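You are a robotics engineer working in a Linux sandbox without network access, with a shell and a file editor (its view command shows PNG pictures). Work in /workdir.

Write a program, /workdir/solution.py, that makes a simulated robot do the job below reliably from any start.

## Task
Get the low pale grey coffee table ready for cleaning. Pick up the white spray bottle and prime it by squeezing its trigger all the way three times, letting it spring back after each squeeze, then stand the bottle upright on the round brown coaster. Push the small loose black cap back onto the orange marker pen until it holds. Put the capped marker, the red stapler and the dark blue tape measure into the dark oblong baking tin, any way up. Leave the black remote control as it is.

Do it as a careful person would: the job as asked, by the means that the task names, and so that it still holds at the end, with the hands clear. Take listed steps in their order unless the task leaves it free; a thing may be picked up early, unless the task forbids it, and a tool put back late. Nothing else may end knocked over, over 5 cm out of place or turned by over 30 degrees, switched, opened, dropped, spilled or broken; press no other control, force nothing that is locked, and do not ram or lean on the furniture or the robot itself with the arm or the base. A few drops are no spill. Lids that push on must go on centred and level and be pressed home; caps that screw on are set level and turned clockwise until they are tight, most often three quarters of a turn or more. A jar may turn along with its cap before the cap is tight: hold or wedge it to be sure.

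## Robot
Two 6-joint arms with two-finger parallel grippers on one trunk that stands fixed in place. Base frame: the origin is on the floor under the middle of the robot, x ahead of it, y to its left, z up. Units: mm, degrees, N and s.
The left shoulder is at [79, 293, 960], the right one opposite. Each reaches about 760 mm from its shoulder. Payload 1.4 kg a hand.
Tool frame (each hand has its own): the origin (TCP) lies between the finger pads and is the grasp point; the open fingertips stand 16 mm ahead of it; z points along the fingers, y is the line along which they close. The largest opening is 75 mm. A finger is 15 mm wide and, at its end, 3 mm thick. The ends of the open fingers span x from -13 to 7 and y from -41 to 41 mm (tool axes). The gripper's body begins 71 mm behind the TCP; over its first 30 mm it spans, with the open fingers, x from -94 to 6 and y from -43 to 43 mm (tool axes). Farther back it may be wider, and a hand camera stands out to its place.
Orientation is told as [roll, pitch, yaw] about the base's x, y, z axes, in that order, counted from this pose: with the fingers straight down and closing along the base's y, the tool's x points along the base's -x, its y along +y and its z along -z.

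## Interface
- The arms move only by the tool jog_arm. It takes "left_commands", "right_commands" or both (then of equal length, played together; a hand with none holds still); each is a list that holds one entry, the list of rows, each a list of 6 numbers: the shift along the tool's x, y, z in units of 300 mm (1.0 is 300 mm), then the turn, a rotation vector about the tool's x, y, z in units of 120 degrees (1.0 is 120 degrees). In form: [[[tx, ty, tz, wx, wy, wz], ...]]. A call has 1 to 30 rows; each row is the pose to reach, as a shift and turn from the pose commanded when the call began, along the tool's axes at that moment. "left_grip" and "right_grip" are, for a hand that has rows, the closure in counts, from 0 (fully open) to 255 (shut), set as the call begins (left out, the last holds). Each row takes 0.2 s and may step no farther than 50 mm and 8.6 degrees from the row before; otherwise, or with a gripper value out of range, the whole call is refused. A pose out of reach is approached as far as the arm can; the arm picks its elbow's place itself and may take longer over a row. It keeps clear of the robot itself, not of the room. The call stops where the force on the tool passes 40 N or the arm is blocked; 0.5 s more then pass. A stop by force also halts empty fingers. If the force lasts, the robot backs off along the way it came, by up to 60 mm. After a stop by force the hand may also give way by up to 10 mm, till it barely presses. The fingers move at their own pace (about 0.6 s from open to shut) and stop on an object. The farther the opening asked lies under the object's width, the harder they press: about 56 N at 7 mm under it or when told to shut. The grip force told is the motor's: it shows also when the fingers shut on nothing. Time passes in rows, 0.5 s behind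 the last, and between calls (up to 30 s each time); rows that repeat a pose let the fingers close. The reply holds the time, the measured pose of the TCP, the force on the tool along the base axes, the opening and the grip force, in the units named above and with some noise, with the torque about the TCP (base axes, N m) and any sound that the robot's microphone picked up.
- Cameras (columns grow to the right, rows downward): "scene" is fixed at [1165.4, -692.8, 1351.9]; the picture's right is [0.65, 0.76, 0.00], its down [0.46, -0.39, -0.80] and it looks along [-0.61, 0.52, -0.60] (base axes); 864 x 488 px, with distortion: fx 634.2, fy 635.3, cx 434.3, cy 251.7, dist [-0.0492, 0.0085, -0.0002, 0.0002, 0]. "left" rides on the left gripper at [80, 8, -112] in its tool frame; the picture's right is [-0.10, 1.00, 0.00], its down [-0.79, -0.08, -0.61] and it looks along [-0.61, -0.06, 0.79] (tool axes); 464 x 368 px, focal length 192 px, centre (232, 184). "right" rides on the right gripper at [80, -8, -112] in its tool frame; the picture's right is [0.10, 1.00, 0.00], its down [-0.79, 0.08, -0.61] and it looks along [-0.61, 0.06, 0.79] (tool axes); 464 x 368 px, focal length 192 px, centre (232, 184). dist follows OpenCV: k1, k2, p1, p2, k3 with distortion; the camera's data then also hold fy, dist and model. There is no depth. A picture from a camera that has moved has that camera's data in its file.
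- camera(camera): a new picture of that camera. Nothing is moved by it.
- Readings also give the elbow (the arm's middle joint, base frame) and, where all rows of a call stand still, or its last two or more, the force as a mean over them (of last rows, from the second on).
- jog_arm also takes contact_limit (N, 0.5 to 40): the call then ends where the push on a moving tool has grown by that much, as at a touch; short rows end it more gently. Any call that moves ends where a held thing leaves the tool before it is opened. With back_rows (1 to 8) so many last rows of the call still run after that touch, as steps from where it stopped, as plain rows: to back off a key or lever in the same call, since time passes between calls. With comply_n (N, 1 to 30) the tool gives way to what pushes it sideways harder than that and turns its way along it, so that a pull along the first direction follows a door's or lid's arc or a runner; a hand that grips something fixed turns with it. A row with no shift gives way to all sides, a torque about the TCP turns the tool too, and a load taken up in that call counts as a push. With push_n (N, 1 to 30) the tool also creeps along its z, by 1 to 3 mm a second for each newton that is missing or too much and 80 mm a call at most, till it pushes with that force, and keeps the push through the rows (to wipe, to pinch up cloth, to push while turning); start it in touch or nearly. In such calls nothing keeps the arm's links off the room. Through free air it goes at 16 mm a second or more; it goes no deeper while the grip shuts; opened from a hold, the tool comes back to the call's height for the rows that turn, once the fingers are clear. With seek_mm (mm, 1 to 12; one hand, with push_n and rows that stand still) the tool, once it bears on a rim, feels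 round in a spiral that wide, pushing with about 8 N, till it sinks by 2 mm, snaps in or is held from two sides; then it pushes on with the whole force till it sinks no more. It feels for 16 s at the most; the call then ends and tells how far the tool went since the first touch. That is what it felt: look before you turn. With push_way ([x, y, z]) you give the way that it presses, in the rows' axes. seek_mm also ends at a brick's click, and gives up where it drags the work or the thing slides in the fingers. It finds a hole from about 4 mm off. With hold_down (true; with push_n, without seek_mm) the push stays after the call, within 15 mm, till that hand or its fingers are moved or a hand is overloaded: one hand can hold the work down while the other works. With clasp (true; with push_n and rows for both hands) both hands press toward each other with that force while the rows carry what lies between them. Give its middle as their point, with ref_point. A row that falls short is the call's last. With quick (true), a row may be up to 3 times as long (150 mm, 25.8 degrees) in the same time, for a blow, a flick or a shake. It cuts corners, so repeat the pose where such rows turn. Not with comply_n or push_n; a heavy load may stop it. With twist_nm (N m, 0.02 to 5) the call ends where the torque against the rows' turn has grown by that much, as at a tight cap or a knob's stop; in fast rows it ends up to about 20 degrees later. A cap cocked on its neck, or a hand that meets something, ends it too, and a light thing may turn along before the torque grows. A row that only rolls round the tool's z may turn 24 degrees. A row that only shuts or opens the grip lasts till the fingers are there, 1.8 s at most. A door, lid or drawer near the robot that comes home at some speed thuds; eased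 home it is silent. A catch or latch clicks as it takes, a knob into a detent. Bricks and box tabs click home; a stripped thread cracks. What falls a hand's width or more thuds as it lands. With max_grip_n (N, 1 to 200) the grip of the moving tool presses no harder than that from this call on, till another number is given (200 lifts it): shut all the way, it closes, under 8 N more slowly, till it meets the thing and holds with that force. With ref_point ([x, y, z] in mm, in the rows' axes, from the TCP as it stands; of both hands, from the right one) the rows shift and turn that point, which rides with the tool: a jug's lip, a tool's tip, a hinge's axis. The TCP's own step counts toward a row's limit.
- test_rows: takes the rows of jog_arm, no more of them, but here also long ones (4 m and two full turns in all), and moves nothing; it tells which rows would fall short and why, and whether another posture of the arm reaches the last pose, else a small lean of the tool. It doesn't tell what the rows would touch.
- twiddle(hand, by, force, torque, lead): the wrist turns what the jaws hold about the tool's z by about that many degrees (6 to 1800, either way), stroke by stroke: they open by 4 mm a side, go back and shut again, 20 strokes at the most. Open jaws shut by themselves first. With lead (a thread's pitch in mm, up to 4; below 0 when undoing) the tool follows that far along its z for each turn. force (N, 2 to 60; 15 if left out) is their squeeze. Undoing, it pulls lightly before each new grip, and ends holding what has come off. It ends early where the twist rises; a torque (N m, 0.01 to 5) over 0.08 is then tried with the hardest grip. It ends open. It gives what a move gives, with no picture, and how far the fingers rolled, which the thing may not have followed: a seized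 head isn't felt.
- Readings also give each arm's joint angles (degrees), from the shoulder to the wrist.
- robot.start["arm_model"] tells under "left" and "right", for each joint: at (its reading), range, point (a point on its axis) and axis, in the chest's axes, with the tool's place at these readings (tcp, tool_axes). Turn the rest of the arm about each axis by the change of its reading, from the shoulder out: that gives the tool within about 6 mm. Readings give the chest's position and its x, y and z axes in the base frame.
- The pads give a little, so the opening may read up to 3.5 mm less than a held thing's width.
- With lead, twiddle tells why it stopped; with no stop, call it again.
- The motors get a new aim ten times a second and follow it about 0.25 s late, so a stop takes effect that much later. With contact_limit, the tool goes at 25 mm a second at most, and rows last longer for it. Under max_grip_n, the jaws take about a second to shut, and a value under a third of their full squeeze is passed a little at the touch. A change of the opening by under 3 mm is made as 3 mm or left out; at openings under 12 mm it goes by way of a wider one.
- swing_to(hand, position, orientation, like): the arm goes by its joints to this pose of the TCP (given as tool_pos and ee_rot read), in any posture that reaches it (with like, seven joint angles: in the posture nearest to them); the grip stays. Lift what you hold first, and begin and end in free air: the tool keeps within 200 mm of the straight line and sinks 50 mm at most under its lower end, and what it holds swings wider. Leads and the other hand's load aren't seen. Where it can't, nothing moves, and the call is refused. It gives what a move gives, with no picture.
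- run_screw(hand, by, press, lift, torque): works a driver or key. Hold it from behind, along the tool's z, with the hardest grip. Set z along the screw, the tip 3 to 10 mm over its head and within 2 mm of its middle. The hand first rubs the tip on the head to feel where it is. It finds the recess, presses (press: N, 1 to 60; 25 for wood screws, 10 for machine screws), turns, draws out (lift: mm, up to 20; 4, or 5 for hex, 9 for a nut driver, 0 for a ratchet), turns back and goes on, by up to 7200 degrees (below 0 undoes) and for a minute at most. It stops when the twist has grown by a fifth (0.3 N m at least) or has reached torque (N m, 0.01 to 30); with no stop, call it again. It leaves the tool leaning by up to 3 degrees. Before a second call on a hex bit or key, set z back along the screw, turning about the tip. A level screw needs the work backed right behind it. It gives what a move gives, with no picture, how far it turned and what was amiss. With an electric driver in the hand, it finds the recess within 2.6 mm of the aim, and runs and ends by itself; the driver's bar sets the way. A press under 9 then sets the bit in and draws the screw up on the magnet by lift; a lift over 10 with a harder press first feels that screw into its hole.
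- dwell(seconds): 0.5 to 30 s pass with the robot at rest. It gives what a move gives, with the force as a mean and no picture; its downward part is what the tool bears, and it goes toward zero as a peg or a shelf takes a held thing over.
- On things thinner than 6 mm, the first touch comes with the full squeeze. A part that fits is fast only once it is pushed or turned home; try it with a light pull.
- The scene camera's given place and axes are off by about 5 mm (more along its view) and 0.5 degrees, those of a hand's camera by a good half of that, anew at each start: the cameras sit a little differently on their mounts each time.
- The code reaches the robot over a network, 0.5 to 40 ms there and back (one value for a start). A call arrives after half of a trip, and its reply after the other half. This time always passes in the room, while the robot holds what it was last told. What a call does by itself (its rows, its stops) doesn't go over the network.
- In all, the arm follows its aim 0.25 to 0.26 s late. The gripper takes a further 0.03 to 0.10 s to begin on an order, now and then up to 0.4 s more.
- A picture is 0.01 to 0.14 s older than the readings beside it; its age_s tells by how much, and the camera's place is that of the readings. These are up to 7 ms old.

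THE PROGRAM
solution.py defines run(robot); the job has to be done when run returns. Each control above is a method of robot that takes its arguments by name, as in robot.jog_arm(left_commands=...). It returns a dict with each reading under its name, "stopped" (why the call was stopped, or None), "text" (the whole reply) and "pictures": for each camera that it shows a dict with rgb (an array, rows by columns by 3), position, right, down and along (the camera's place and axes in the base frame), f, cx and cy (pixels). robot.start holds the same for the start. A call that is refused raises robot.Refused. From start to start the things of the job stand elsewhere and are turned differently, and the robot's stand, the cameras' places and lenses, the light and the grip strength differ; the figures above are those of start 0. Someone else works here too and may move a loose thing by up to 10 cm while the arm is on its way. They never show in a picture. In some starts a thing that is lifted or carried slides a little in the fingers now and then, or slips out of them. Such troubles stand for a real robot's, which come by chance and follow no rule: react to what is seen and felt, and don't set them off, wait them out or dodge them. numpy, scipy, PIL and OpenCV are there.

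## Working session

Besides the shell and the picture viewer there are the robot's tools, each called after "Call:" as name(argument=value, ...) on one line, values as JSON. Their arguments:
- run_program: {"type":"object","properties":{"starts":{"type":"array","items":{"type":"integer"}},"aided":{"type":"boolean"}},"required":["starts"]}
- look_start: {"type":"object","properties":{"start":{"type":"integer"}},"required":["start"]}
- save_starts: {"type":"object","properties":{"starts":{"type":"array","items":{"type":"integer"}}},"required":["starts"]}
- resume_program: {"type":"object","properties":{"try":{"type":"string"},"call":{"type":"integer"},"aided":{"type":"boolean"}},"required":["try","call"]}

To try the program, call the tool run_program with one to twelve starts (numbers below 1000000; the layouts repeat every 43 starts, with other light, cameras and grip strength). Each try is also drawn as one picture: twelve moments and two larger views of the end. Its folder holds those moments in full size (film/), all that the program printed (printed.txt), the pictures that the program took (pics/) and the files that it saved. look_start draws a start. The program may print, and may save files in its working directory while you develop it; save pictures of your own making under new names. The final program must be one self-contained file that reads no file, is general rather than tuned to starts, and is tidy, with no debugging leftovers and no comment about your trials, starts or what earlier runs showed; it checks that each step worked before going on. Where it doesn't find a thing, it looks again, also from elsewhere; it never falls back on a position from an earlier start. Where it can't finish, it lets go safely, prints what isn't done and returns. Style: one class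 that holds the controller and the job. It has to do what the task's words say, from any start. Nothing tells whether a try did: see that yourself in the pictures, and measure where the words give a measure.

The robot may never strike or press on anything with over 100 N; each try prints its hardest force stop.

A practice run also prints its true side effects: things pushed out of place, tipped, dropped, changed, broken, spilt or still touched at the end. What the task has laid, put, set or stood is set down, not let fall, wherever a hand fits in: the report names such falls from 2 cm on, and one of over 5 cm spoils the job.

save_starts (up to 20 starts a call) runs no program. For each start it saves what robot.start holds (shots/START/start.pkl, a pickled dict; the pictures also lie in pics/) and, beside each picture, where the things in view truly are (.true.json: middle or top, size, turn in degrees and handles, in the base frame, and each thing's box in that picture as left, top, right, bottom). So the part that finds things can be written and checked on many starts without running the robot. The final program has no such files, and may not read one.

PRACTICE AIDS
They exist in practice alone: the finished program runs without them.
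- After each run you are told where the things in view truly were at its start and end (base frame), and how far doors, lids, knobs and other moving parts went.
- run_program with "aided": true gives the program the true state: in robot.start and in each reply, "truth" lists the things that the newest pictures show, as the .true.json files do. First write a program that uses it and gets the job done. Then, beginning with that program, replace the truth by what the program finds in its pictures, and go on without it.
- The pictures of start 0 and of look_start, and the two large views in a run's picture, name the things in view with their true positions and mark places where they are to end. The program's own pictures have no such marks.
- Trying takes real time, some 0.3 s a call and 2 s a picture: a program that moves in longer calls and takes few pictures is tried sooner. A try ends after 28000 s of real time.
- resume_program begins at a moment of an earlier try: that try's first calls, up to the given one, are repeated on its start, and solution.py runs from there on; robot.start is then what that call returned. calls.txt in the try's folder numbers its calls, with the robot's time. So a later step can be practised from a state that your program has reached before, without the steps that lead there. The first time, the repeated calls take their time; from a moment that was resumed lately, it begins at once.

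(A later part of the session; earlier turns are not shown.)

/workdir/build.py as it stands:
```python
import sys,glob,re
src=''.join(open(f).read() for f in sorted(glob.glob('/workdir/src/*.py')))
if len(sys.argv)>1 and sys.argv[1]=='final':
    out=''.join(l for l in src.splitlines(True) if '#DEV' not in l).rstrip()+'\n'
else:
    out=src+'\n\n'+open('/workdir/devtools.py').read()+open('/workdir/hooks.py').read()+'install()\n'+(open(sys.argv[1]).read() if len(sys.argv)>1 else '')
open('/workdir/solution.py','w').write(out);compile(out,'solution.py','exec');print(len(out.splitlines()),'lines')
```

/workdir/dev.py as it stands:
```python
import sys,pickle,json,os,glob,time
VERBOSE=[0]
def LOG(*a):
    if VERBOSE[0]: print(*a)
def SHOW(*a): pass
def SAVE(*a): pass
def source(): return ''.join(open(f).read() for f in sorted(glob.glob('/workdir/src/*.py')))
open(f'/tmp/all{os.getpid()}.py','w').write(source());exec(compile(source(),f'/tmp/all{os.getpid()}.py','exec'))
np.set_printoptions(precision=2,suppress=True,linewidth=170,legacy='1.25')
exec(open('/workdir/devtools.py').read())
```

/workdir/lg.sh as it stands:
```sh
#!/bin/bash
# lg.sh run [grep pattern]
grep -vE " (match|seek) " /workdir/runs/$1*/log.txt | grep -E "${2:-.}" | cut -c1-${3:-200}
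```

```bash
cd /workdir; python build.py; cat tab2.py | head -30; timeout 100 python tab2.py | head -40
```

```text
1941 lines
from dev import *
for s in range(30):
    T=truth(s)
    print('%2d'%s,' '.join('%s %4d %4d %4d'%(n[:3],*T[m]['centre'][:2],wrap(T[m]['yaw'])) if m in T else n[:3]+' '+'-'*14 for n,m in NAMES.items()))
print(truth(0)['spray bottle'],truth(0)['spray bottle trigger'],truth(0)['marker cap'],truth(0)['marker pen'])
 0 bot  669  140   -7 coa  640   18 -101 pen  437 -119  107 cap  320  -68    0 tin  430   41    0 sta  357 -350    6 tap  286  206 -143 rem  695 -268   60
 1 bot  663  106   90 coa  625  -50   42 pen  435 -101  107 cap  318  -50    0 tin  379  117  179 sta  281 -224 -130 tap  367  331  -54 rem  693 -250   60
 2 bot  596  307 -153 coa  579  104  100 pen  387   43  107 cap  270   94    0 tin  368  201  176 sta  414  -63 -145 tap  434  334   52 rem  645 -106   60
 3 bot  262  -67   24 coa  315   50 -173 pen  479  101  -73 cap  596   50 -180 tin  526 -116  -84 sta  647  227 -102 tap  403 -305   81 rem  221  250 -120
 4 bot  699  135   83 coa  635  -84  158 pen  437  -85  108 cap  320  -34    0 tin  418  147 -174 sta  474 -182 -165 tap  394  288  132 rem  695 -234   60
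 5 bot  520   -4  -70 coa  511 -157  -49 pen  348 -151  107 cap  231 -100    0 tin  318   40  -91 sta  279 -274   96 tap  325  207  161 rem --------------
 6 bot  685  166   59 coa  622  -32  -72 pen  437  -57  107 cap  320   -6    0 tin  421  215  161 sta  275 -228   70 tap  345  390   12 rem --------------
 7 bot  646  237  -16 coa  658   10 -165 pen  441  -51  107 cap  324    0    0 tin  423  123   16 sta  285 -254  134 tap  481  317   42 rem --------------
 8 bot  653  146  -34 coa  654  -38   98 pen  387  -76  108 cap  270  -25    0 tin  352   84 -179 sta  350 -280  -76 tap  435  299  -13 rem  645 -225   60
 9 bot  629  199  -30 coa  655    0  -89 pen  438   -1  107 cap  321   50    0 tin  415  161  -11 sta  307 -213   -9 tap  368  317   91 rem --------------
10 bot  567  146   56 coa  651  -26   26 pen  387  -79  107 cap  270  -28    0 tin  358  156  -73 sta  342 -325   84 tap  345  351  -22 rem  645 -228   60
11 bot  572    9   64 coa  600 -134   -1 pen  348 -151  108 cap  231 -100    0 tin  301   12  169 sta  313 -308   -5 tap  397  210   90 rem  606 -300   60
12 bot  603  213   34 coa  667   97  105 pen  531  -55  153 cap  412 -101   45 tin  313   37  -18 sta  567 -218 -116 tap  386  245   45 rem --------------
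13 bot  303 -130  -32 coa  283  118   99 pen  485  101  -73 cap  602   50 -180 tin  528  -77    6 sta  552  264    6 tap  498 -317   67 rem  227  250 -120
14 bot  652  -66  -41 coa  626 -243  -93 pen  437 -234  107 cap  320 -183    0 tin  380  -63    0 sta  370 -499   90 tap  369   68  -83 rem --------------
15 bot  586   78  141 coa  550  -85   57 pen  397 -101  107 cap  280  -50    0 tin  355  138  153 sta  371 -247   56 tap  354  313  179 rem --------------
16 bot  588  238   73 coa  599  -46  -69 pen  437  -66  107 cap  320  -15    0 tin  380  105    0 sta  387 -278  134 tap  359  243  -84 rem  695 -215   60
17 bot  653   64 -174 coa  729 -156 -101 pen  538 -151  107 cap  421 -100    0 tin  429    8 -180 sta  562 -287 -176 tap  377  124  164 rem --------------
18 bot  631  178   25 coa  653  -64    9 pen  487  -46  107 cap  370    5    0 tin  469  231   92 sta  335 -158   -3 tap  350  311  -41 rem --------------
19 bot  564  148 -141 coa  629  -45   54 pen  437  -99  107 cap  320  -48    0 tin  329   80 -167 sta  323 -326 -110 tap  311  232  -44 rem --------------
20 bot  662 -115   42 coa  673 -264  158 pen  437 -324  107 cap  320 -273    0 tin  376 -161  168 sta  281 -441  124 tap  430  -38  172 rem --------------
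21 bot  633  164  -15 coa  662  -29   73 pen  417  -51  107 cap  300    0    0 tin  360  120    0 sta  391 -271  -42 tap  276  321   96 rem  675 -200   60
22 bot  649  119  142 coa  602 -133    4 pen  437 -119  108 cap  320  -68    0 tin  426   87 -156 sta  287 -232 -160 tap  442  268  133 rem --------------
23 bot  621    6  106 coa  633 -153  102 pen  419 -151  108 cap  302 -100    0 tin  449   55  110 sta  267 -281   31 tap  277  227   65 rem  677 -300   60
24 bot  518  -91   38 coa  545 -219  175 pen  387 -276  107 cap  270 -225    0 tin  264  -60    5 sta  348 -519  111 tap  468  109  171 rem  645 -425   60
25 bot  556  -97  -92 coa  669 -154  136 pen  495 -201  107 cap  378 -150    0 tin  367   12 -164 sta  523 -444   83 tap  390  173  -74 rem  753 -350   60
26 bot  668 -209    1 coa  658 -325  164 pen  437 -338  107 cap  320 -287    0 tin  409 -138    5 sta  266 -496  175 tap  327   41  115 rem --------------
27 bot  524  101  109 coa  599  -43   71 pen  407 -101  107 cap  290  -50    0 tin  314  105   14 sta  489 -245  -60 tap  271  257   49 rem --------------
28 bot  517 -154   61 coa  615 -310 -123 pen  387 -351  107 cap  270 -300    0 tin  290 -181  -18 sta  210 -507   61 tap  376  -31  160 rem --------------
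29 bot  578  273  173 coa  645   52  107 pen  437   -8  107 cap  320   43    0 tin  368  186 -178 sta  477 -167  127 tap  354  366   58 rem --------------
{'name': 'spray bottle', 'centre': [669.0, 140.0, 587.0], 'size': [111.0, 58.0, 270.0], 'yaw': -7.0, 'tilt': 0, 'foot_top_z': [452.0, 722.0], 'box': [571, 207, 633, 348]} {'name': 'spray bottle trigger', 'centre': [632.0, 145.0, 677.0], 'handles': [[625.0, 146.0, 672.0]], 'moves': 'turns', 'axis': [-0.13, -0.99, 0.0], 'pivot': [636.0, 144.0, 700.0], 'now': -0.0, 'shut_open': [0.0, 20.0], 'box': [590, 224, 600, 242]} {'name': 'marker cap', 'centre': [320.0, -68.0, 467.0], 'size': [14.0, 14.0, 31.0], 'yaw': 0.0, 'tilt': 0, 'foot_top_z': [452.0, 483.0], 'box': [400, 276, 407, 292]} {'name': 'marker pen', 'centre': [437.0, -119.0, 459.0], 'size': [14.0, 14.0, 124.0], 'yaw': 107.0, 'tilt': 90, 'foot_top_z': [452.0, 466.0], 'box': [394, 311, 446, 339]}
```

Call:
run_program(starts=[0,2,5,6], aided=true)

```text
start 0: the program ran to its end; ended at 377 s after 360 calls; force stops 0; side effects: none; picture: runs/022_start0/film.png
truly, at the start (base frame, mm): spray bottle middle [669.0, 140.0, 587.0], turned -7.0 degrees; spray bottle trigger middle [632.0, 145.0, 677.0], turned to -0.0 degrees (shut 0.0, open 20.0); coaster middle [640.0, 18.0, 455.0], turned -101.0 degrees; marker pen middle [437.0, -119.0, 459.0], turned 107.0 degrees; loaf tin middle [430.0, 41.0, 487.0], turned 0.0 degrees; stapler middle [357.0, -350.0, 468.0], turned 6.0 degrees; tape measure middle [286.0, 206.0, 485.0], turned -143.0 degrees; stapler arm middle [358.0, -350.0, 493.0], turned to -0.0 degrees (shut 0.0, open 9.0); marker cap middle [320.0, -68.0, 467.0], turned 0.0 degrees; remote control middle [695.0, -268.0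, 461.0], turned 60.0 degrees; coffee table middle [505.0, 182.0, 225.0], turned 0.0 degrees
truly, at the end (base frame, mm): spray bottle middle [644.0, 18.0, 593.0], turned -3.0 degrees; spray bottle trigger middle [608.0, 20.0, 683.0], turned to -0.0 degrees (shut 0.0, open 20.0); coaster middle [640.0, 18.0, 455.0], turned -101.0 degrees; marker pen middle [401.0, 23.0, 463.0], turned -89.0 degrees; loaf tin middle [430.0, 41.0, 487.0], turned 0.0 degrees; stapler middle [404.0, 58.0, 472.0], turned 3.0 degrees; tape measure middle [507.0, 34.0, 489.0], turned 92.0 degrees
truly, parts that move: spray bottle trigger turns from 0 (shut) to 20 (open) degrees: -0 at the start, -0 to 20 on the way, -0 at the end; stapler arm turns from 0 (shut) to 9 (open) degrees: -0 at the start, -0 to -0 on the way, -0 at the end
Mishaps: the pen has been moved; the pen doesn't show in front of the cap; the tin has moved
The job is done.

start 2: the program ran to its end; ended at 360 s after 371 calls; force stops 0; side effects: none; picture: runs/022_start2/film.png
truly, at the start (base frame, mm): spray bottle middle [596.0, 307.0, 587.0], turned -153.0 degrees; spray bottle trigger middle [629.0, 324.0, 677.0], turned to -0.0 degrees (shut 0.0, open 20.0); coaster middle [579.0, 104.0, 455.0], turned 100.0 degrees; marker pen middle [387.0, 43.0, 459.0], turned 107.0 degrees; loaf tin middle [368.0, 201.0, 487.0], turned 176.0 degrees; stapler middle [414.0, -63.0, 468.0], turned -145.0 degrees; tape measure middle [434.0, 334.0, 485.0], turned 52.0 degrees; stapler arm middle [413.0, -64.0, 493.0], turned to -0.0 degrees (shut 0.0, open 9.0); marker cap middle [270.0, 94.0, 467.0], turned 0.0 degrees; coffee table middle [455.0, 344.0, 225.0], turned 0.0 degrees; remote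 control middle [645.0, -106.0, 461.0], turned 60.0 degrees
truly, at the end (base frame, mm): spray bottle middle [579.0, 114.0, 593.0], turned 114.0 degrees; spray bottle trigger middle [593.0, 80.0, 683.0], turned to -0.0 degrees (shut 0.0, open 20.0); coaster middle [579.0, 104.0, 455.0], turned 100.0 degrees; marker pen middle [335.0, 184.0, 463.0], turned -93.0 degrees; loaf tin middle [368.0, 201.0, 487.0], turned 176.0 degrees; stapler middle [345.0, 212.0, 472.0], turned 177.0 degrees; tape measure middle [446.0, 191.0, 489.0], turned -93.0 degrees; coffee table middle [455.0, 344.0, 225.0], turned 0.0 degrees; stapler arm middle [343.0, 212.0, 497.0], turned to -0.0 degrees (shut 0.0, open 9.0)
truly, parts that move: spray bottle trigger turns from 0 (shut) to 20 (open) degrees: -0 at the start, -0 to 20 on the way, -0 at the end; stapler arm turns from 0 (shut) to 9 (open) degrees: -0 at the start, -0 to -0 on the way, -0 at the end
Mishaps: the coaster is out of reach; the pen doesn't show in front of the cap
The job is done.

start 5: the program ran to its end; ended at 354 s after 367 calls; force stops 0; side effects: none; picture: runs/022_start5/film.png
truly, at the start (base frame, mm): spray bottle middle [520.0, -4.0, 587.0], turned -70.0 degrees; spray bottle trigger middle [508.0, 31.0, 677.0], turned to -0.0 degrees (shut 0.0, open 20.0); coaster middle [511.0, -157.0, 455.0], turned -49.0 degrees; marker pen middle [348.0, -151.0, 459.0], turned 107.0 degrees; loaf tin middle [318.0, 40.0, 487.0], turned -91.0 degrees; stapler middle [279.0, -274.0, 468.0], turned 96.0 degrees; tape measure middle [325.0, 207.0, 485.0], turned 161.0 degrees; stapler arm middle [279.0, -273.0, 493.0], turned to -0.0 degrees (shut 0.0, open 9.0); coffee table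 middle [416.0, 150.0, 225.0], turned 0.0 degrees; marker cap middle [231.0, -100.0, 467.0], turned 0.0 degrees
truly, at the end (base frame, mm): spray bottle middle [512.0, -155.0, 593.0], turned 94.0 degrees; spray bottle trigger middle [514.0, -192.0, 683.0], turned to -0.0 degrees (shut 0.0, open 20.0); coaster middle [511.0, -157.0, 455.0], turned -49.0 degrees; marker pen middle [335.0, -209.0, 459.0], turned 10.0 degrees; loaf tin middle [318.0, 40.0, 487.0], turned -91.0 degrees; stapler middle [332.0, 13.0, 472.0], turned 89.0 degrees; tape measure middle [322.0, 112.0, 489.0], turned 179.0 degrees
truly, parts that move: spray bottle trigger turns from 0 (shut) to 20 (open) degrees: -0 at the start, -0 to 20 on the way, -0 at the end; stapler arm turns from 0 (shut) to 9 (open) degrees: -0 at the start, -0 to -0 on the way, -0 at the end
Mishaps: the arm can't follow its path; the pen has no cap on; the arm met something
Not done: cap the pen; put the marker in the tin

start 6: the program ran to its end; ended at 466 s after 495 calls; force stops 0; side effects: none; picture: runs/022_start6/film.png
truly, at the start (base frame, mm): spray bottle middle [685.0, 166.0, 587.0], turned 59.0 degrees; spray bottle trigger middle [666.0, 135.0, 677.0], turned to -0.0 degrees (shut 0.0, open 20.0); coaster middle [622.0, -32.0, 455.0], turned -72.0 degrees; marker pen middle [437.0, -57.0, 459.0], turned 107.0 degrees; loaf tin middle [421.0, 215.0, 487.0], turned 161.0 degrees; stapler middle [275.0, -228.0, 468.0], turned 70.0 degrees; tape measure middle [345.0, 390.0, 485.0], turned 12.0 degrees; marker cap middle [320.0, -6.0, 467.0], turned 0.0 degrees; stapler arm middle [275.0, -227.0, 493.0], turned to -0.0 degrees (shut 0.0, open 9.0); coffee table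 middle [505.0, 244.0, 225.0], turned 0.0 degrees
truly, at the end (base frame, mm): spray bottle middle [623.0, -36.0, 593.0], turned -6.0 degrees; spray bottle trigger middle [587.0, -32.0, 683.0], turned to -0.0 degrees (shut 0.0, open 20.0); coaster middle [622.0, -32.0, 455.0], turned -73.0 degrees; marker pen middle [449.0, 183.0, 463.0], turned -108.0 degrees; loaf tin middle [421.0, 215.0, 487.0], turned 161.0 degrees; stapler middle [275.0, -228.0, 468.0], turned 71.0 degrees; tape measure middle [347.0, 231.0, 489.0], turned -107.0 degrees; stapler arm middle [275.0, -227.0, 493.0], turned to -0.0 degrees (shut 0.0, open 9.0)
truly, parts that move: spray bottle trigger turns from 0 (shut) to 20 (open) degrees: -0 at the start, -0 to 20 on the way, -0 at the end; stapler arm turns from 0 (shut) to 9 (open) degrees: -0 at the start, -0 to -0 on the way, -0 at the end
Mishaps: the fingers didn't get round the bottle; the trigger didn't go all the way; the pen doesn't show in front of the cap; the arm can't follow its path; the arm met something
Not done: put the stapler in the tin
```

```bash
cd /workdir; for s in 0 2 5 6; do echo == $s; ./lg.sh 022_start$s "TROUBLE|CHECK|SOUND|STOP|seat|pull|line up|NOPATH|take " 260; done
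```

```text
== 0
  35.4 CHECKPOINT primebottle call 41
  55.4 take bottle left off [-0.06  0.18  0.13 -0.87 -0.69  0.38] grip [  0. 140.   0.   0.   0. 254.]
  76.7 SOUND heard: click
  81.7 SOUND heard: click
  86.6 SOUND heard: click
  94.3 CHECKPOINT standbottle call 88
 115.2 CHECKPOINT cappen call 110
 131.3 TROUBLE the pen has been moved [('cap_pen', 1750), ('fetch_pen_and_cap', 1632), ('fetch', 1525), ('take', 1452), ('confirm', 1431)]
 139.3 take pen right off [ 0.06  0.68  0.28  2.2  -2.79  0.42] grip [  0.  90.   0. -11.   0. -35.]
 156.3 take cap left off [-0.14 -0.06  0.18  0.89  0.75 -0.8 ] grip [138. 106. -12.   0.   0.  10.]
 177.0 TROUBLE the pen doesn't show in front of the cap [('cap_pen', 1751), ('line_up', 1699)]
 207.1 take pen right off [-0.03 -0.13 -0.03 -0.29 -0.65  0.57] grip [  0.  90.   0. -11.   0. -35.]
 226.6 line up 5.4 60.9
 229.5 line up 2.0 36.9
 231.5 line up 4.5 24.9
 233.9 line up 3.0 26.1
 236.3 line up 0.7 24.1
 242.5 seat [3.1 7.6]
 248.8 seat [3.2 9.2]
 255.2 seat [3.5 8.9]
 265.4 SOUND heard: snap
 270.3 pull 0.5 [2.6 4. ]
 274.8 CHECKPOINT putmarker call 267
 287.5 TROUBLE the tin has moved [('<lambda>', 1855), ('stow', 1799), ('lay', 1486)]
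 299.5 CHECKPOINT putstapler call 288
 313.0 take stapler right off [ 0.01  0.35  0.15  2.36 -0.2  -0.53] grip [  0. 170.   0.   0.   0.  44.]
 330.7 CHECKPOINT puttape call 319
 349.8 take tape left off [ 0.12 -0.22  0.32 -0.19  0.46  0.36] grip [-177.    0.   31.  -14.    0.   44.]
== 2
  34.7 CHECKPOINT primebottle call 41
  52.6 take bottle left off [ 0.16 -0.06 -0.22  1.81 -1.31 -0.3 ] grip [-177.    0.   31.    0.    0.  254.]
  75.7 SOUND heard: click
  80.5 SOUND heard: click
  85.2 SOUND heard: click
  92.2 CHECKPOINT standbottle call 94
  96.2 TROUBLE the coaster is out of reach [('stand_bottle', 1604)]
 119.4 take bottle left off [ 0.29 -0.24  0.   -2.09 -0.81 -0.53] grip [-177.    0.   31.    0.    0.  254.]
 143.2 CHECKPOINT cappen call 153
 158.4 take pen right off [ 0.24 -0.33 -0.01 -1.08 -0.2  -0.44] grip [  0.  80.   0. -12.   0. -35.]
 177.9 take cap left off [-0.12  0.08  0.14 -1.36  1.39  0.05] grip [156.  90.  -0.   0.   0.  10.]
 199.9 line up 21.1 57.2
 203.2 TROUBLE the pen doesn't show in front of the cap [('cap_pen', 1751), ('line_up', 1699)]
 217.8 line up 2.6 64.6
 220.4 line up 1.1 35.6
 222.1 line up 2.4 26.9
 223.7 line up 1.1 25.7
 230.7 seat [0.7 0.5]
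 232.9 SOUND heard: snap
 237.5 pull 1.1 [0.8 3.3]
 241.6 CHECKPOINT putmarker call 261
 278.7 take marker left off [ 0.09 -0.11 -0.06 -1.2  -0.42 -0.59] grip [  0.  90.   0. -11.   0.   0.]
 293.9 CHECKPOINT putstapler call 308
 303.5 take stapler left off [ 0.17  0.24  0.04  1.12  0.13 -1.07] grip [-174.    0.   47.    0.    0.   44.]
 321.5 CHECKPOINT puttape call 336
 332.6 take tape left off [ 0.12 -0.34  0.2  -0.73  0.38 -0.37] grip [-180.    0.    0.    0.    0.   44.]
== 5
  35.4 CHECKPOINT primebottle call 41
  58.8 take bottle right off [ 0.56  0.07  0.22 -0.8  -2.02  1.46] grip [  -0. -170.   -0.    0.    0.  254.]
  87.0 SOUND heard: click
  92.4 SOUND heard: click
  97.7 SOUND heard: click
 105.4 CHECKPOINT standbottle call 99
 124.2 CHECKPOINT cappen call 120
 143.7 take pen right off [-0.05 -0.48  0.18 -3.13  0.18  0.86] grip [  0.  90.   0. -11.   0. -10.]
 179.1 TROUBLE the arm can't follow its path [('cap_pen', 1750), ('fetch_pen_and_cap', 1632), ('fetch', 1525), ('take', 1455), ('line', 1034), ('drive', 1021), ('send', 992)]
 190.9 TROUBLE the arm can't follow its path [('cap_pen', 1750), ('fetch_pen_and_cap', 1632), ('fetch', 1525), ('take', 1455), ('line', 1034), ('drive', 1021), ('send', 992)]
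 201.0 TROUBLE the arm can't follow its path [('cap_pen', 1750), ('fetch_pen_and_cap', 1632), ('fetch', 1525), ('take', 1455), ('line', 1034), ('drive', 1021), ('send', 992)]
 211.8 TROUBLE the arm can't follow its path [('cap_pen', 1750), ('fetch_pen_and_cap', 1632), ('fetch', 1525), ('take', 1455), ('line', 1034), ('drive', 1021), ('send', 992)]
 223.6 TROUBLE the arm can't follow its path [('cap_pen', 1750), ('fetch_pen_and_cap', 1632), ('fetch', 1525), ('take', 1455), ('line', 1034), ('drive', 1021), ('send', 992)]
 234.3 TROUBLE the arm can't follow its path [('cap_pen', 1750), ('fetch_pen_and_cap', 1632), ('fetch', 1525), ('take', 1455), ('line', 1034), ('drive', 1021), ('send', 992)]
 249.5 TROUBLE the arm can't follow its path [('cap_pen', 1750), ('fetch_pen_and_cap', 1632), ('fetch', 1525), ('take', 1455), ('line', 1034), ('drive', 1021), ('send', 992)]
 262.7 TROUBLE the arm can't follow its path [('cap_pen', 1750), ('fetch_pen_and_cap', 1632), ('fetch', 1525), ('take', 1455), ('line', 1034), ('drive', 1021), ('send', 992)]
 262.7 CHECKPOINT putmarker call 274
 262.7 TROUBLE the pen has no cap on [('<lambda>', 1855), ('stow', 1792)]
 264.4 TROUBLE the pen has no cap on [('<lambda>', 1855), ('stow', 1792)]
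 264.4 TROUBLE the pen has no cap on [('<lambda>', 1855), ('stow', 1792)]
 264.4 TROUBLE the pen has no cap on [('<lambda>', 1855), ('stow', 1792)]
 264.4 TROUBLE the pen has no cap on [('<lambda>', 1855), ('stow', 1792)]
 264.4 TROUBLE the pen has no cap on [('<lambda>', 1855), ('stow', 1792)]
 264.4 TROUBLE the pen has no cap on [('<lambda>', 1855), ('stow', 1792)]
 264.4 TROUBLE the pen has no cap on [('<lambda>', 1855), ('stow', 1792)]
 264.4 CHECKPOINT putstapler call 283
 291.2 TROUBLE the arm met something [('<lambda>', 1856), ('stow', 1795), ('fetch', 1525), ('take', 1454), ('glide', 1045)]
 301.1 take stapler right off [ 0.17  0.12  0.09  1.2  -2.17 -0.91] grip [  0. 170.   0.   0.   0.  44.]
 319.0 CHECKPOINT puttape call 335
 334.1 take tape left off [ 0.3  -0.4  -0.18 -1.02  0.82 -0.58] grip [-174.    0.   47.    0.    0.   55.]
== 6
  35.6 CHECKPOINT primebottle call 41
  60.3 take bottle left off [  0.23  -0.49  -0.77 -14.79  -4.33  -5.66] grip [  0. 124.   0.   0.   0. 254.]
  60.3 TROUBLE the fingers didn't get round the bottle [('prime_bottle', 1565), ('fetch', 1525), ('take', 1459)]
  75.8 take bottle left off [-0.12  0.29 -0.07  2.66  1.07 -0.14] grip [  0. 124.   0.   0.   0. 254.]
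  96.2 SOUND heard: click
 101.7 SOUND heard: click
 107.1 SOUND heard: click
 112.5 TROUBLE the trigger didn't go all the way [('prime_bottle', 1587)]
 131.8 SOUND heard: click
 139.8 CHECKPOINT standbottle call 137
 155.6 CHECKPOINT cappen call 155
 171.3 take pen right off [ 0.    0.02 -0.13 -0.32  0.27 -0.62] grip [  0.  80.   0. -12.   0. -35.]
 187.7 take cap left off [ 0.28 -0.12 -0.03 -2.89 -1.57  0.41] grip [  0. 180.   0.   0.   0.  10.]
 205.4 TROUBLE the pen doesn't show in front of the cap [('cap_pen', 1751), ('line_up', 1699)]
 222.3 TROUBLE the pen doesn't show in front of the cap [('cap_pen', 1751), ('line_up', 1699)]
 237.2 TROUBLE the pen doesn't show in front of the cap [('cap_pen', 1751), ('line_up', 1699)]
 256.0 line up 6.0 61.7
 258.9 line up 3.2 36.7
 260.9 line up 3.1 26.4
 262.8 line up 3.4 24.1
 264.6 line up 3.5 25.1
 266.6 line up 0.6 23.7
 273.6 seat [0.9 0.4]
 278.7 SOUND heard: snap
 284.1 pull 0.9 [1.5 3.7]
 288.6 CHECKPOINT putmarker call 297
 326.4 take marker left off [ 0.04  0.23  0.16 -0.42  0.88 -0.63] grip [-138.    0. -116.  -12.    0.    0.]
 349.6 CHECKPOINT putstapler call 346
 358.8 TROUBLE the arm can't follow its path [('<lambda>', 1856), ('stow', 1795), ('fetch', 1525), ('take', 1455), ('line', 1034), ('drive', 1021), ('send', 992)]
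 372.4 TROUBLE the arm met something [('<lambda>', 1856), ('stow', 1795), ('fetch', 1525), ('take', 1454), ('glide', 1045)]
 381.8 TROUBLE the arm can't follow its path [('<lambda>', 1856), ('stow', 1795), ('fetch', 1525), ('take', 1455), ('line', 1034), ('drive', 1021), ('send', 992)]
 390.9 TROUBLE the arm can't follow its path [('<lambda>', 1856), ('stow', 1795), ('fetch', 1525), ('take', 1455), ('line', 1034), ('drive', 1021), ('send', 992)]
 400.0 TROUBLE the arm can't follow its path [('<lambda>', 1856), ('stow', 1795), ('fetch', 1525), ('take', 1455), ('line', 1034), ('drive', 1021), ('send', 992)]
 409.0 TROUBLE the arm can't follow its path [('<lambda>', 1856), ('stow', 1795), ('fetch', 1525), ('take', 1455), ('line', 1034), ('drive', 1021), ('send', 992)]
 417.0 TROUBLE the arm can't follow its path [('<lambda>', 1856), ('stow', 1795), ('fetch', 1525), ('take', 1455), ('line', 1034), ('drive', 1021), ('send', 992)]
 428.8 TROUBLE the arm can't follow its path [('<lambda>', 1856), ('stow', 1795), ('fetch', 1525), ('take', 1455), ('line', 1034), ('drive', 1021), ('send', 992)]
 428.8 CHECKPOINT puttape call 461
 440.8 take tape left off [ 0.06 -0.22  0.13 -2.65 -0.67  0.05] grip [  0. 180.   0.   0.   0.  44.]
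```

View /workdir/runs/022_start0/film.png

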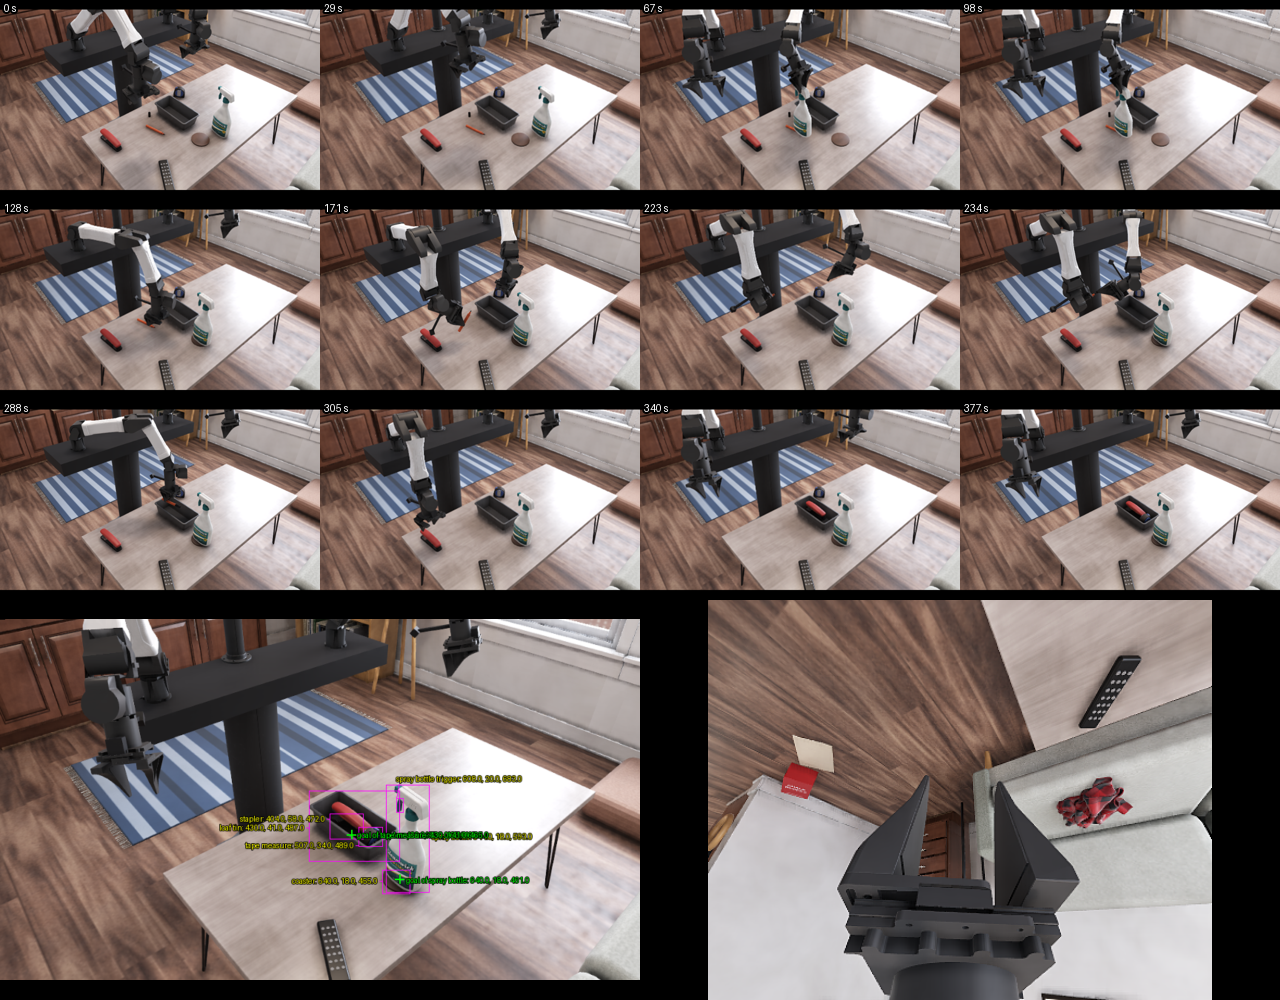

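```bash
cd /workdir; grep -A6 "fall short" runs/022_start5/log.txt | head -14 | cut -c1-700; echo; grep -A6 "fall short" runs/022_start6/log.txt | head -14 | cut -c1-700; echo; awk '$1>156 && $1<200' runs/022_start0/log.txt | grep -vE "match \w+ (tin|bottle|coaster|stapler|tape|remote)" | cut -c1-220 | head -60
```

```text
 179.1 left hand would fall short: row 2, 3, 4, 5, 6 (row 2: the arm would meet the robot's body; short by 5.0 mm and 0.0 degrees; no clear posture reaches the last pose from here)
 179.1 TROUBLE the arm can't follow its path [('cap_pen', 1750), ('fetch_pen_and_cap', 1632), ('fetch', 1525), ('take', 1455), ('line', 1034), ('drive', 1021), ('send', 992)]
 180.8 match scene tin (0.92, 0.84, 0.1)
 180.8 match scene coaster (1.0, 0.31, 0.0)
 180.8 match scene bottle (1.0, 0.49, 0.0)
 180.8 match scene stapler (0.92, 0.33, 0.0)
 180.8 match scene pen (0.88, 0.83, 0.1)
--
 190.9 left hand would fall short: row 2, 3, 4, 5, 6 (row 2: the arm would meet the robot's body; short by 4.0 mm and 0.0 degrees; no clear posture reaches the last pose from here)
 190.9 TROUBLE the arm can't follow its path [('cap_pen', 1750), ('fetch_pen_and_cap', 1632), ('fetch', 1525), ('take', 1455), ('line', 1034), ('drive', 1021), ('send', 992)]
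 192.7 match scene tin (0.92, 0.83, 0.1)
 192.7 match scene coaster (1.0, 0.3, 0.0)
 192.7 match scene bottle (1.0, 0.49, 0.0)
 192.7 match scene stapler (0.91, 0.32, 0.0)

 358.8 left hand would fall short: row 4, 5, 6 (row 4: the arm would meet the robot's body; short by 6.0 mm and 0.0 degrees; no clear posture reaches the last pose from here)
 358.8 TROUBLE the arm can't follow its path [('<lambda>', 1856), ('stow', 1795), ('fetch', 1525), ('take', 1455), ('line', 1034), ('drive', 1021), ('send', 992)]
 360.6 match scene tin (0.75, 0.96, 0.0)
 360.6 match scene coaster (0.88, 0.38, 0.0)
 360.6 match scene bottle (1.0, 0.31, 0.0)
 360.6 match scene stapler (0.91, 0.9, 0.9)
 360.6 match scene tape (0.99, 1.0, 0.0)
--
 381.8 left hand would fall short: row 4, 5, 6 (row 4: the arm would meet the robot's body; short by 6.0 mm and 0.0 degrees; no clear posture reaches the last pose from here)
 381.8 TROUBLE the arm can't follow its path [('<lambda>', 1856), ('stow', 1795), ('fetch', 1525), ('take', 1455), ('line', 1034), ('drive', 1021), ('send', 992)]
 383.6 match scene tin (0.74, 0.96, 0.0)
 383.6 match scene coaster (0.91, 0.38, 0.0)
 383.6 match scene bottle (1.0, 0.31, 0.0)
 383.6 match scene stapler (0.86, 0.9, 0.1)

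 156.3 take cap left off [-0.14 -0.06  0.18  0.89  0.75 -0.8 ] grip [138. 106. -12.   0.   0.  10.]
 157.5 width 13.5 14 56.3
 159.5 glide left 2.4 0.5
 159.5 match left pen None
 159.5 match left cap (1.0, 0.31, 1.6)
 159.5 match left pen None
 159.5 PIC 35 left
 159.5 truth {'marker pen': ([460.0, -236.0, 552.0], -76.0, 90), 'marker cap': ([318.0, -67.0, 490.0], 0.0, 1)}
 159.5 mating plan 6.94 (array([ -0.68,  79.55, 114.05, -46.51, -47.64, -65.64]), array([-39.15,  88.2 ,  46.12,  20.15,  26.97, -84.15]))
 170.7 match scene pen (0.68, 0.71, 1.2)
 170.7 match scene cap None
 170.7 match scene cap None
 170.7 PIC 36 scene
 170.7 truth {'marker pen': ([448.0, -192.0, 576.0], 33.0, 37), 'marker cap': ([480.0, 71.0, 632.0], 29.0, 1)}
 170.7 match right pen (0.57, 0.29, 0.7)
 170.7 match right cap None
 170.7 match right pen (0.57, 0.29, 0.7)
 170.7 match right cap None
 170.7 PIC 37 right
 170.7 truth {'marker pen': ([448.0, -192.0, 576.0], 33.0, 37), 'marker cap': ([480.0, 71.0, 632.0], 29.0, 1)}
 177.0 match scene pen (0.7, 0.72, 0.3)
 177.0 match scene cap None
 177.0 match scene cap None
 177.0 PIC 38 scene
 177.0 truth {'marker pen': ([448.0, -193.0, 576.0], 33.0, 37), 'marker cap': ([459.0, -114.0, 678.0], 145.0, 40)}
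 177.0 match left pen (0.56, 0.45, 1.0)
 177.0 match left cap (1.0, 0.34, 0.1)
 177.0 match left pen (0.54, 0.45, 1.3)
 177.0 PIC 39 left
 177.0 truth {'marker pen': ([448.0, -193.0, 576.0], 33.0, 37), 'marker cap': ([459.0, -114.0, 678.0], 145.0, 40)}
 177.0 match scene pen (0.95, 0.71, 4.9)
 177.0 match scene cap None
 177.0 match scene cap None
 177.0 PIC 40 scene
 177.0 truth {'marker pen': ([448.0, -193.0, 576.0], 33.0, 37), 'marker cap': ([459.0, -114.0, 678.0], 145.0, 40)}
 177.0 match right pen (0.89, 0.49, 2.6)
 177.0 match right cap None
 177.0 match right cap None
 177.0 PIC 41 right
 177.0 truth {'marker pen': ([448.0, -193.0, 576.0], 33.0, 37), 'marker cap': ([459.0, -114.0, 678.0], 145.0, 40)}
 177.0 match left pen (0.5, 0.4, 0.3)
 177.0 match left cap (1.0, 0.34, 0.0)
 177.0 match left pen (0.5, 0.4, 0.2)
 177.0 PIC 42 left
 177.0 truth {'marker pen': ([448.0, -193.0, 576.0], 33.0, 37), 'marker cap': ([459.0, -114.0, 678.0], 145.0, 40)}
 177.0 TROUBLE the pen doesn't show in front of the cap [('cap_pen', 1751), ('line_up', 1699)]
 177.0 match scene pen (0.98, 0.71, 0.1)
 177.0 match scene cap None
 177.0 match scene cap None
 177.0 PIC 43 scene
 177.0 truth {'marker pen': ([448.0, -193.0, 576.0], 33.0, 37), 'marker cap': ([459.0, -114.0, 678.0], 145.0, 40)}
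 188.5 match scene pen (0.97, 0.4, 1.1)
 188.5 match scene cap (0.9, 0.29, 1.1)
 188.5 match scene cap (0.9, 0.29, 1.1)
 188.5 PIC 44 scene
 188.5 truth {'marker pen': ([445.0, -183.0, 487.0], -172.0, 91), 'marker cap': ([478.0, -53.0, 730.0], 145.0, 39)}
 188.5 match right pen (1.0, 0.41, 0.3)
 188.5 match right cap None
 188.5 match right cap None
 188.5 PIC 45 right
```

```bash
cd /workdir; awk '$1>178 && $1<220' runs/022_start2/log.txt | grep -vE "match \w+ (tin|bottle|coaster|stapler|tape|remote)" | cut -c1-220 | head -70; echo ======; awk '$1>188 && $1<258' runs/022_start6/log.txt | grep -vE "match \w+ (tin|bottle|coaster|stapler|tape|remote)" | grep -v truth | cut -c1-160 | head -90
```

```text
 179.2 width 13.5 14 58.9
 181.1 glide left 1.0 0.2
 181.1 match left pen None
 181.1 match left cap (1.0, 0.34, 2.6)
 181.1 match left pen None
 181.1 PIC 44 left
 181.1 truth {'marker pen': ([505.0, -25.0, 550.0], 138.0, 91), 'marker cap': ([271.0, 94.0, 492.0], 1.0, 0)}
 181.1 mating plan 6.4 (array([ 45.03,  75.15,  80.83,  14.12, -51.67, -33.62]), array([ 6.46, 80.95, 96.14, 41.8 , 60.46,  9.05]))
 193.5 match scene pen None
 193.5 match scene cap None
 193.5 match scene pen None
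 193.5 match scene cap None
 193.5 PIC 45 scene
 193.5 truth {'marker pen': ([286.0, 119.0, 626.0], 144.0, 65), 'marker cap': ([485.0, 343.0, 633.0], 34.0, 2)}
 193.5 match right pen (0.74, 0.47, 2.6)
 193.5 match right cap (1.0, 0.22, 2.2)
 193.5 match right cap (1.0, 0.22, 2.2)
 193.5 PIC 46 right
 193.5 truth {'marker pen': ([286.0, 119.0, 626.0], 144.0, 65), 'marker cap': ([485.0, 343.0, 633.0], 34.0, 2)}
 199.9 match scene pen None
 199.9 match scene cap None
 199.9 match scene pen None
 199.9 match scene cap None
 199.9 PIC 47 scene
 199.9 truth {'marker pen': ([286.0, 119.0, 627.0], 144.0, 65), 'marker cap': ([299.0, 231.0, 659.0], 159.0, 72)}
 199.9 match left pen (0.89, 0.33, 4.6)
 199.9 match left cap None
 199.9 match left cap None
 199.9 PIC 48 left
 199.9 truth {'marker pen': ([286.0, 119.0, 627.0], 144.0, 65), 'marker cap': ([299.0, 231.0, 659.0], 159.0, 72)}
 199.9 match scene pen None
 199.9 match scene cap None
 199.9 match scene pen None
 199.9 match scene cap None
 199.9 PIC 49 scene
 199.9 truth {'marker pen': ([286.0, 120.0, 627.0], 144.0, 65), 'marker cap': ([299.0, 231.0, 659.0], 159.0, 72)}
 199.9 match right pen (0.85, 0.42, 0.1)
 199.9 match right cap None
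 199.9 match right cap None
 199.9 PIC 50 right
 199.9 truth {'marker pen': ([286.0, 120.0, 627.0], 144.0, 65), 'marker cap': ([299.0, 231.0, 659.0], 159.0, 72)}
 199.9 match left pen (0.71, 0.36, 0.5)
 199.9 match left cap None
 199.9 match left cap None
 199.9 PIC 51 left
 199.9 truth {'marker pen': ([286.0, 120.0, 627.0], 144.0, 65), 'marker cap': ([299.0, 231.0, 659.0], 159.0, 72)}
 199.9 line up 21.1 57.2
 203.2 match scene pen None
 203.2 match scene cap None
 203.2 match scene pen None
 203.2 match scene cap None
 203.2 PIC 52 scene
 203.2 truth {'marker pen': ([286.0, 120.0, 627.0], 144.0, 65), 'marker cap': ([304.0, 202.0, 669.0], 155.0, 69)}
 203.2 match right pen (0.87, 0.42, 0.1)
 203.2 match right cap None
 203.2 match right cap None
 203.2 PIC 53 right
 203.2 truth {'marker pen': ([286.0, 120.0, 627.0], 144.0, 65), 'marker cap': ([304.0, 202.0, 669.0], 155.0, 69)}
 203.2 match left pen (0.65, 0.29, 1.0)
 203.2 match left cap None
 203.2 match left pen (0.65, 0.29, 1.0)
 203.2 match left cap None
 203.2 PIC 54 left
 203.2 truth {'marker pen': ([286.0, 120.0, 627.0], 144.0, 65), 'marker cap': ([304.0, 202.0, 669.0], 155.0, 69)}
 203.2 TROUBLE the pen doesn't show in front of the cap [('cap_pen', 1751), ('line_up', 1699)]
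 205.4 match scene pen None
 205.4 match scene cap None
 205.4 match scene pen None
 205.4 match scene cap None
 205.4 PIC 55 scene
======
 188.9 width 13.1 14 53.6
 190.8 glide left 1.4 0.3
 190.8 match left pen None
 190.8 match left cap (1.0, 0.26, 0.3)
 190.8 PIC 39 left
 190.8 mating plan 5.08 (array([ -1.5 ,  51.24, 129.36,  22.3 , -37.25, -80.03]), array([-50.66,  65.73, 103.44, -42.66,  56.69,  16.54]))
 199.2 match scene pen (1.0, 0.62, 0.2)
 199.2 match scene cap None
 199.2 match scene cap None
 199.2 PIC 40 scene
 199.2 match right pen (0.92, 0.49, 3.5)
 199.2 match right cap None
 199.2 match right cap None
 199.2 PIC 41 right
 205.4 match scene pen (0.92, 0.63, 0.0)
 205.4 match scene cap (0.17, 0.21, 0.1)
 205.4 match scene cap (0.17, 0.21, 0.1)
 205.4 PIC 42 scene
 205.4 match left pen None
 205.4 match left cap None
 205.4 PIC 43 left
 205.4 match scene pen (0.94, 0.63, 0.1)
 205.4 match scene cap None
 205.4 match scene cap None
 205.4 PIC 44 scene
 205.4 match right pen (0.94, 0.49, 0.5)
 205.4 match right cap None
 205.4 match right cap None
 205.4 PIC 45 right
 205.4 match left pen None
 205.4 match left cap None
 205.4 PIC 46 left
 205.4 TROUBLE the pen doesn't show in front of the cap [('cap_pen', 1751), ('line_up', 1699)]
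 205.4 match scene pen (0.94, 0.63, 0.0)
 205.4 match scene cap None
 205.4 match scene cap None
 205.4 PIC 47 scene
 205.4 mating plan 5.88 (array([ 35.89,  67.32,  82.32,  39.55, -41.78, -53.84]), array([ -8.72,  72.25, 108.02,   3.79,  69.02, -43.12]))
 216.3 match scene pen None
 216.3 match scene cap None
 216.3 match scene pen None
 216.3 match scene cap None
 216.3 PIC 48 scene
 216.3 match right pen (0.59, 0.41, 0.5)
 216.3 match right cap None
 216.3 match right pen (0.6, 0.41, 0.6)
 216.3 match right cap None
 216.3 PIC 49 right
 222.3 match scene pen None
 222.3 match scene cap None
 222.3 match scene pen None
 222.3 match scene cap None
 222.3 PIC 50 scene
 222.3 match left pen (0.67, 0.43, 1.3)
 222.3 match left cap (1.0, 0.26, 0.3)
 222.3 match left pen (0.7, 0.42, 1.3)
 222.3 match left cap (1.0, 0.26, 0.3)
 222.3 PIC 51 left
 222.3 match scene pen None
 222.3 match scene cap (1.0, 0.23, 0.0)
 222.3 match scene pen None
 222.3 match scene cap (1.0, 0.23, 0.0)
 222.3 PIC 52 scene
 222.3 match right pen (0.68, 0.48, 0.8)
 222.3 match right cap None
 222.3 match right cap None
 222.3 PIC 53 right
 222.3 match left pen (0.62, 0.36, 3.3)
 222.3 match left cap (1.0, 0.26, 0.3)
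 222.3 match left pen (0.62, 0.36, 3.3)
 222.3 match left cap (1.0, 0.26, 0.3)
 222.3 PIC 54 left
 222.3 TROUBLE the pen doesn't show in front of the cap [('cap_pen', 1751), ('line_up', 1699)]
 222.3 match scene pen None
 222.3 match scene cap (1.0, 0.21, 0.1)
 222.3 match scene pen None
 222.3 match scene cap (1.0, 0.21, 0.1)
 222.3 PIC 55 scene
 222.3 mating plan 5.19 (array([ 18.97,  28.83, 125.62,  29.62, -36.69, -64.55]), array([-38.78,  41.45, 137.28, -58.17,  57.71,  37.15]))
 228.6 match scene pen (0.93, 0.69, 2.9)
 228.6 match scene cap (1.0, 0.24, 0.0)
 228.6 match scene cap (1.0, 0.24, 0.0)
 228.6 PIC 56 scene
 228.6 match right pen (0.99, 0.27, 4.6)
 228.6 match right cap None
 228.6 match right pen (0.99, 0.27, 4.6)
 228.6 match right cap None
 228.6 PIC 57 right
 237.2 match scene pen (0.97, 0.69, 0.0)
 237.2 match scene cap (1.0, 0.2, 0.3)
```

```bash
cd /workdir; cat zoom.py ovs.py; python ovs.py 022_start0 36 37 39 40 41 42 -k 1.3 -c 3; cp v/o.jpg v/a.jpg; python ovs.py 022_start2 46 48 50 51 53 54 -k 1.3 -c 3; cp v/o.jpg v/b.jpg; python ovs.py 022_start6 41 43 49 51 57 59 -k 1.3 -c 3; cp v/o.jpg v/c.jpg
```

```text
from off import *
# zoom.py run name size id... : raw (brightened) and overlaid crops round a thing
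run,name,size=sys.argv[1],sys.argv[2],int(sys.argv[3]);T=[]
for n in sys.argv[4:]:
    j,v=load(run,int(n));j.study(v);back=inverse(j.eye(v.camera))
    c=project(v,carry(back@j.pose(name),(50*Z if name in('pen','marker') else 0*Z)));o=np.clip(np.rint(c-size/2),0,v.size-size).astype(int)
    k=400//size;rgb=v.raw['rgb'] if v.camera in SIDE else v.rgb.astype(np.uint8)
    im=cv2.resize(rgb[o[1]:o[1]+size,o[0]:o[0]+size,::-1].copy(),None,fx=k,fy=k,interpolation=cv2.INTER_CUBIC)
    im=(255*(im/255.)**0.6).astype(np.uint8);ov=im.copy()
    for m in j.things:
        if m in(name,'pen','cap','marker'): draw(ov,v,SHAPES[m],back@j.pose(m),k,off=o)
    cv2.putText(ov,f'{n} {v.camera}',(5,20),0,.6,(0,255,255),2);T.append(np.vstack([im,ov]))
cv2.imwrite('v/o.jpg',np.hstack(T),[1,90])
import sys,glob,cv2,numpy as np
# usage: ovs.py run ids... [-k scale] [-c cols]
a=sys.argv[1:];k=0.6;c=3
if '-k' in a: i=a.index('-k');k=float(a[i+1]);del a[i:i+2]
if '-c' in a: i=a.index('-c');c=int(a[i+1]);del a[i:i+2]
d=glob.glob(f'runs/{a[0]}*')[0] if not a[0].startswith('/') else a[0]
ids=[]
for s in a[1:]:
    if '-' in s: x,y=s.split('-');ids+=range(int(x),int(y)+1)
    else: ids.append(int(s))
ims=[cv2.imread(f'{d}/ov/{i:03d}.jpg') for i in ids];ims=[i for i in ims if i is not None]
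W,H=int(928*k),int(600*k);c=min(c,len(ims));S=np.zeros((H*((len(ims)+c-1)//c),W*c,3),np.uint8)
for n,im in enumerate(ims):
    im=cv2.resize(im,None,fx=k,fy=k,interpolation=cv2.INTER_AREA)[:H,:W];S[n//c*H:n//c*H+im.shape[0],n%c*W:n%c*W+im.shape[1]]=im
cv2.imwrite('v/o.jpg',S,[1,88])
```

View /workdir/v/a.jpg

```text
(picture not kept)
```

View /workdir/v/b.jpg

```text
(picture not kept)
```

View /workdir/v/c.jpg

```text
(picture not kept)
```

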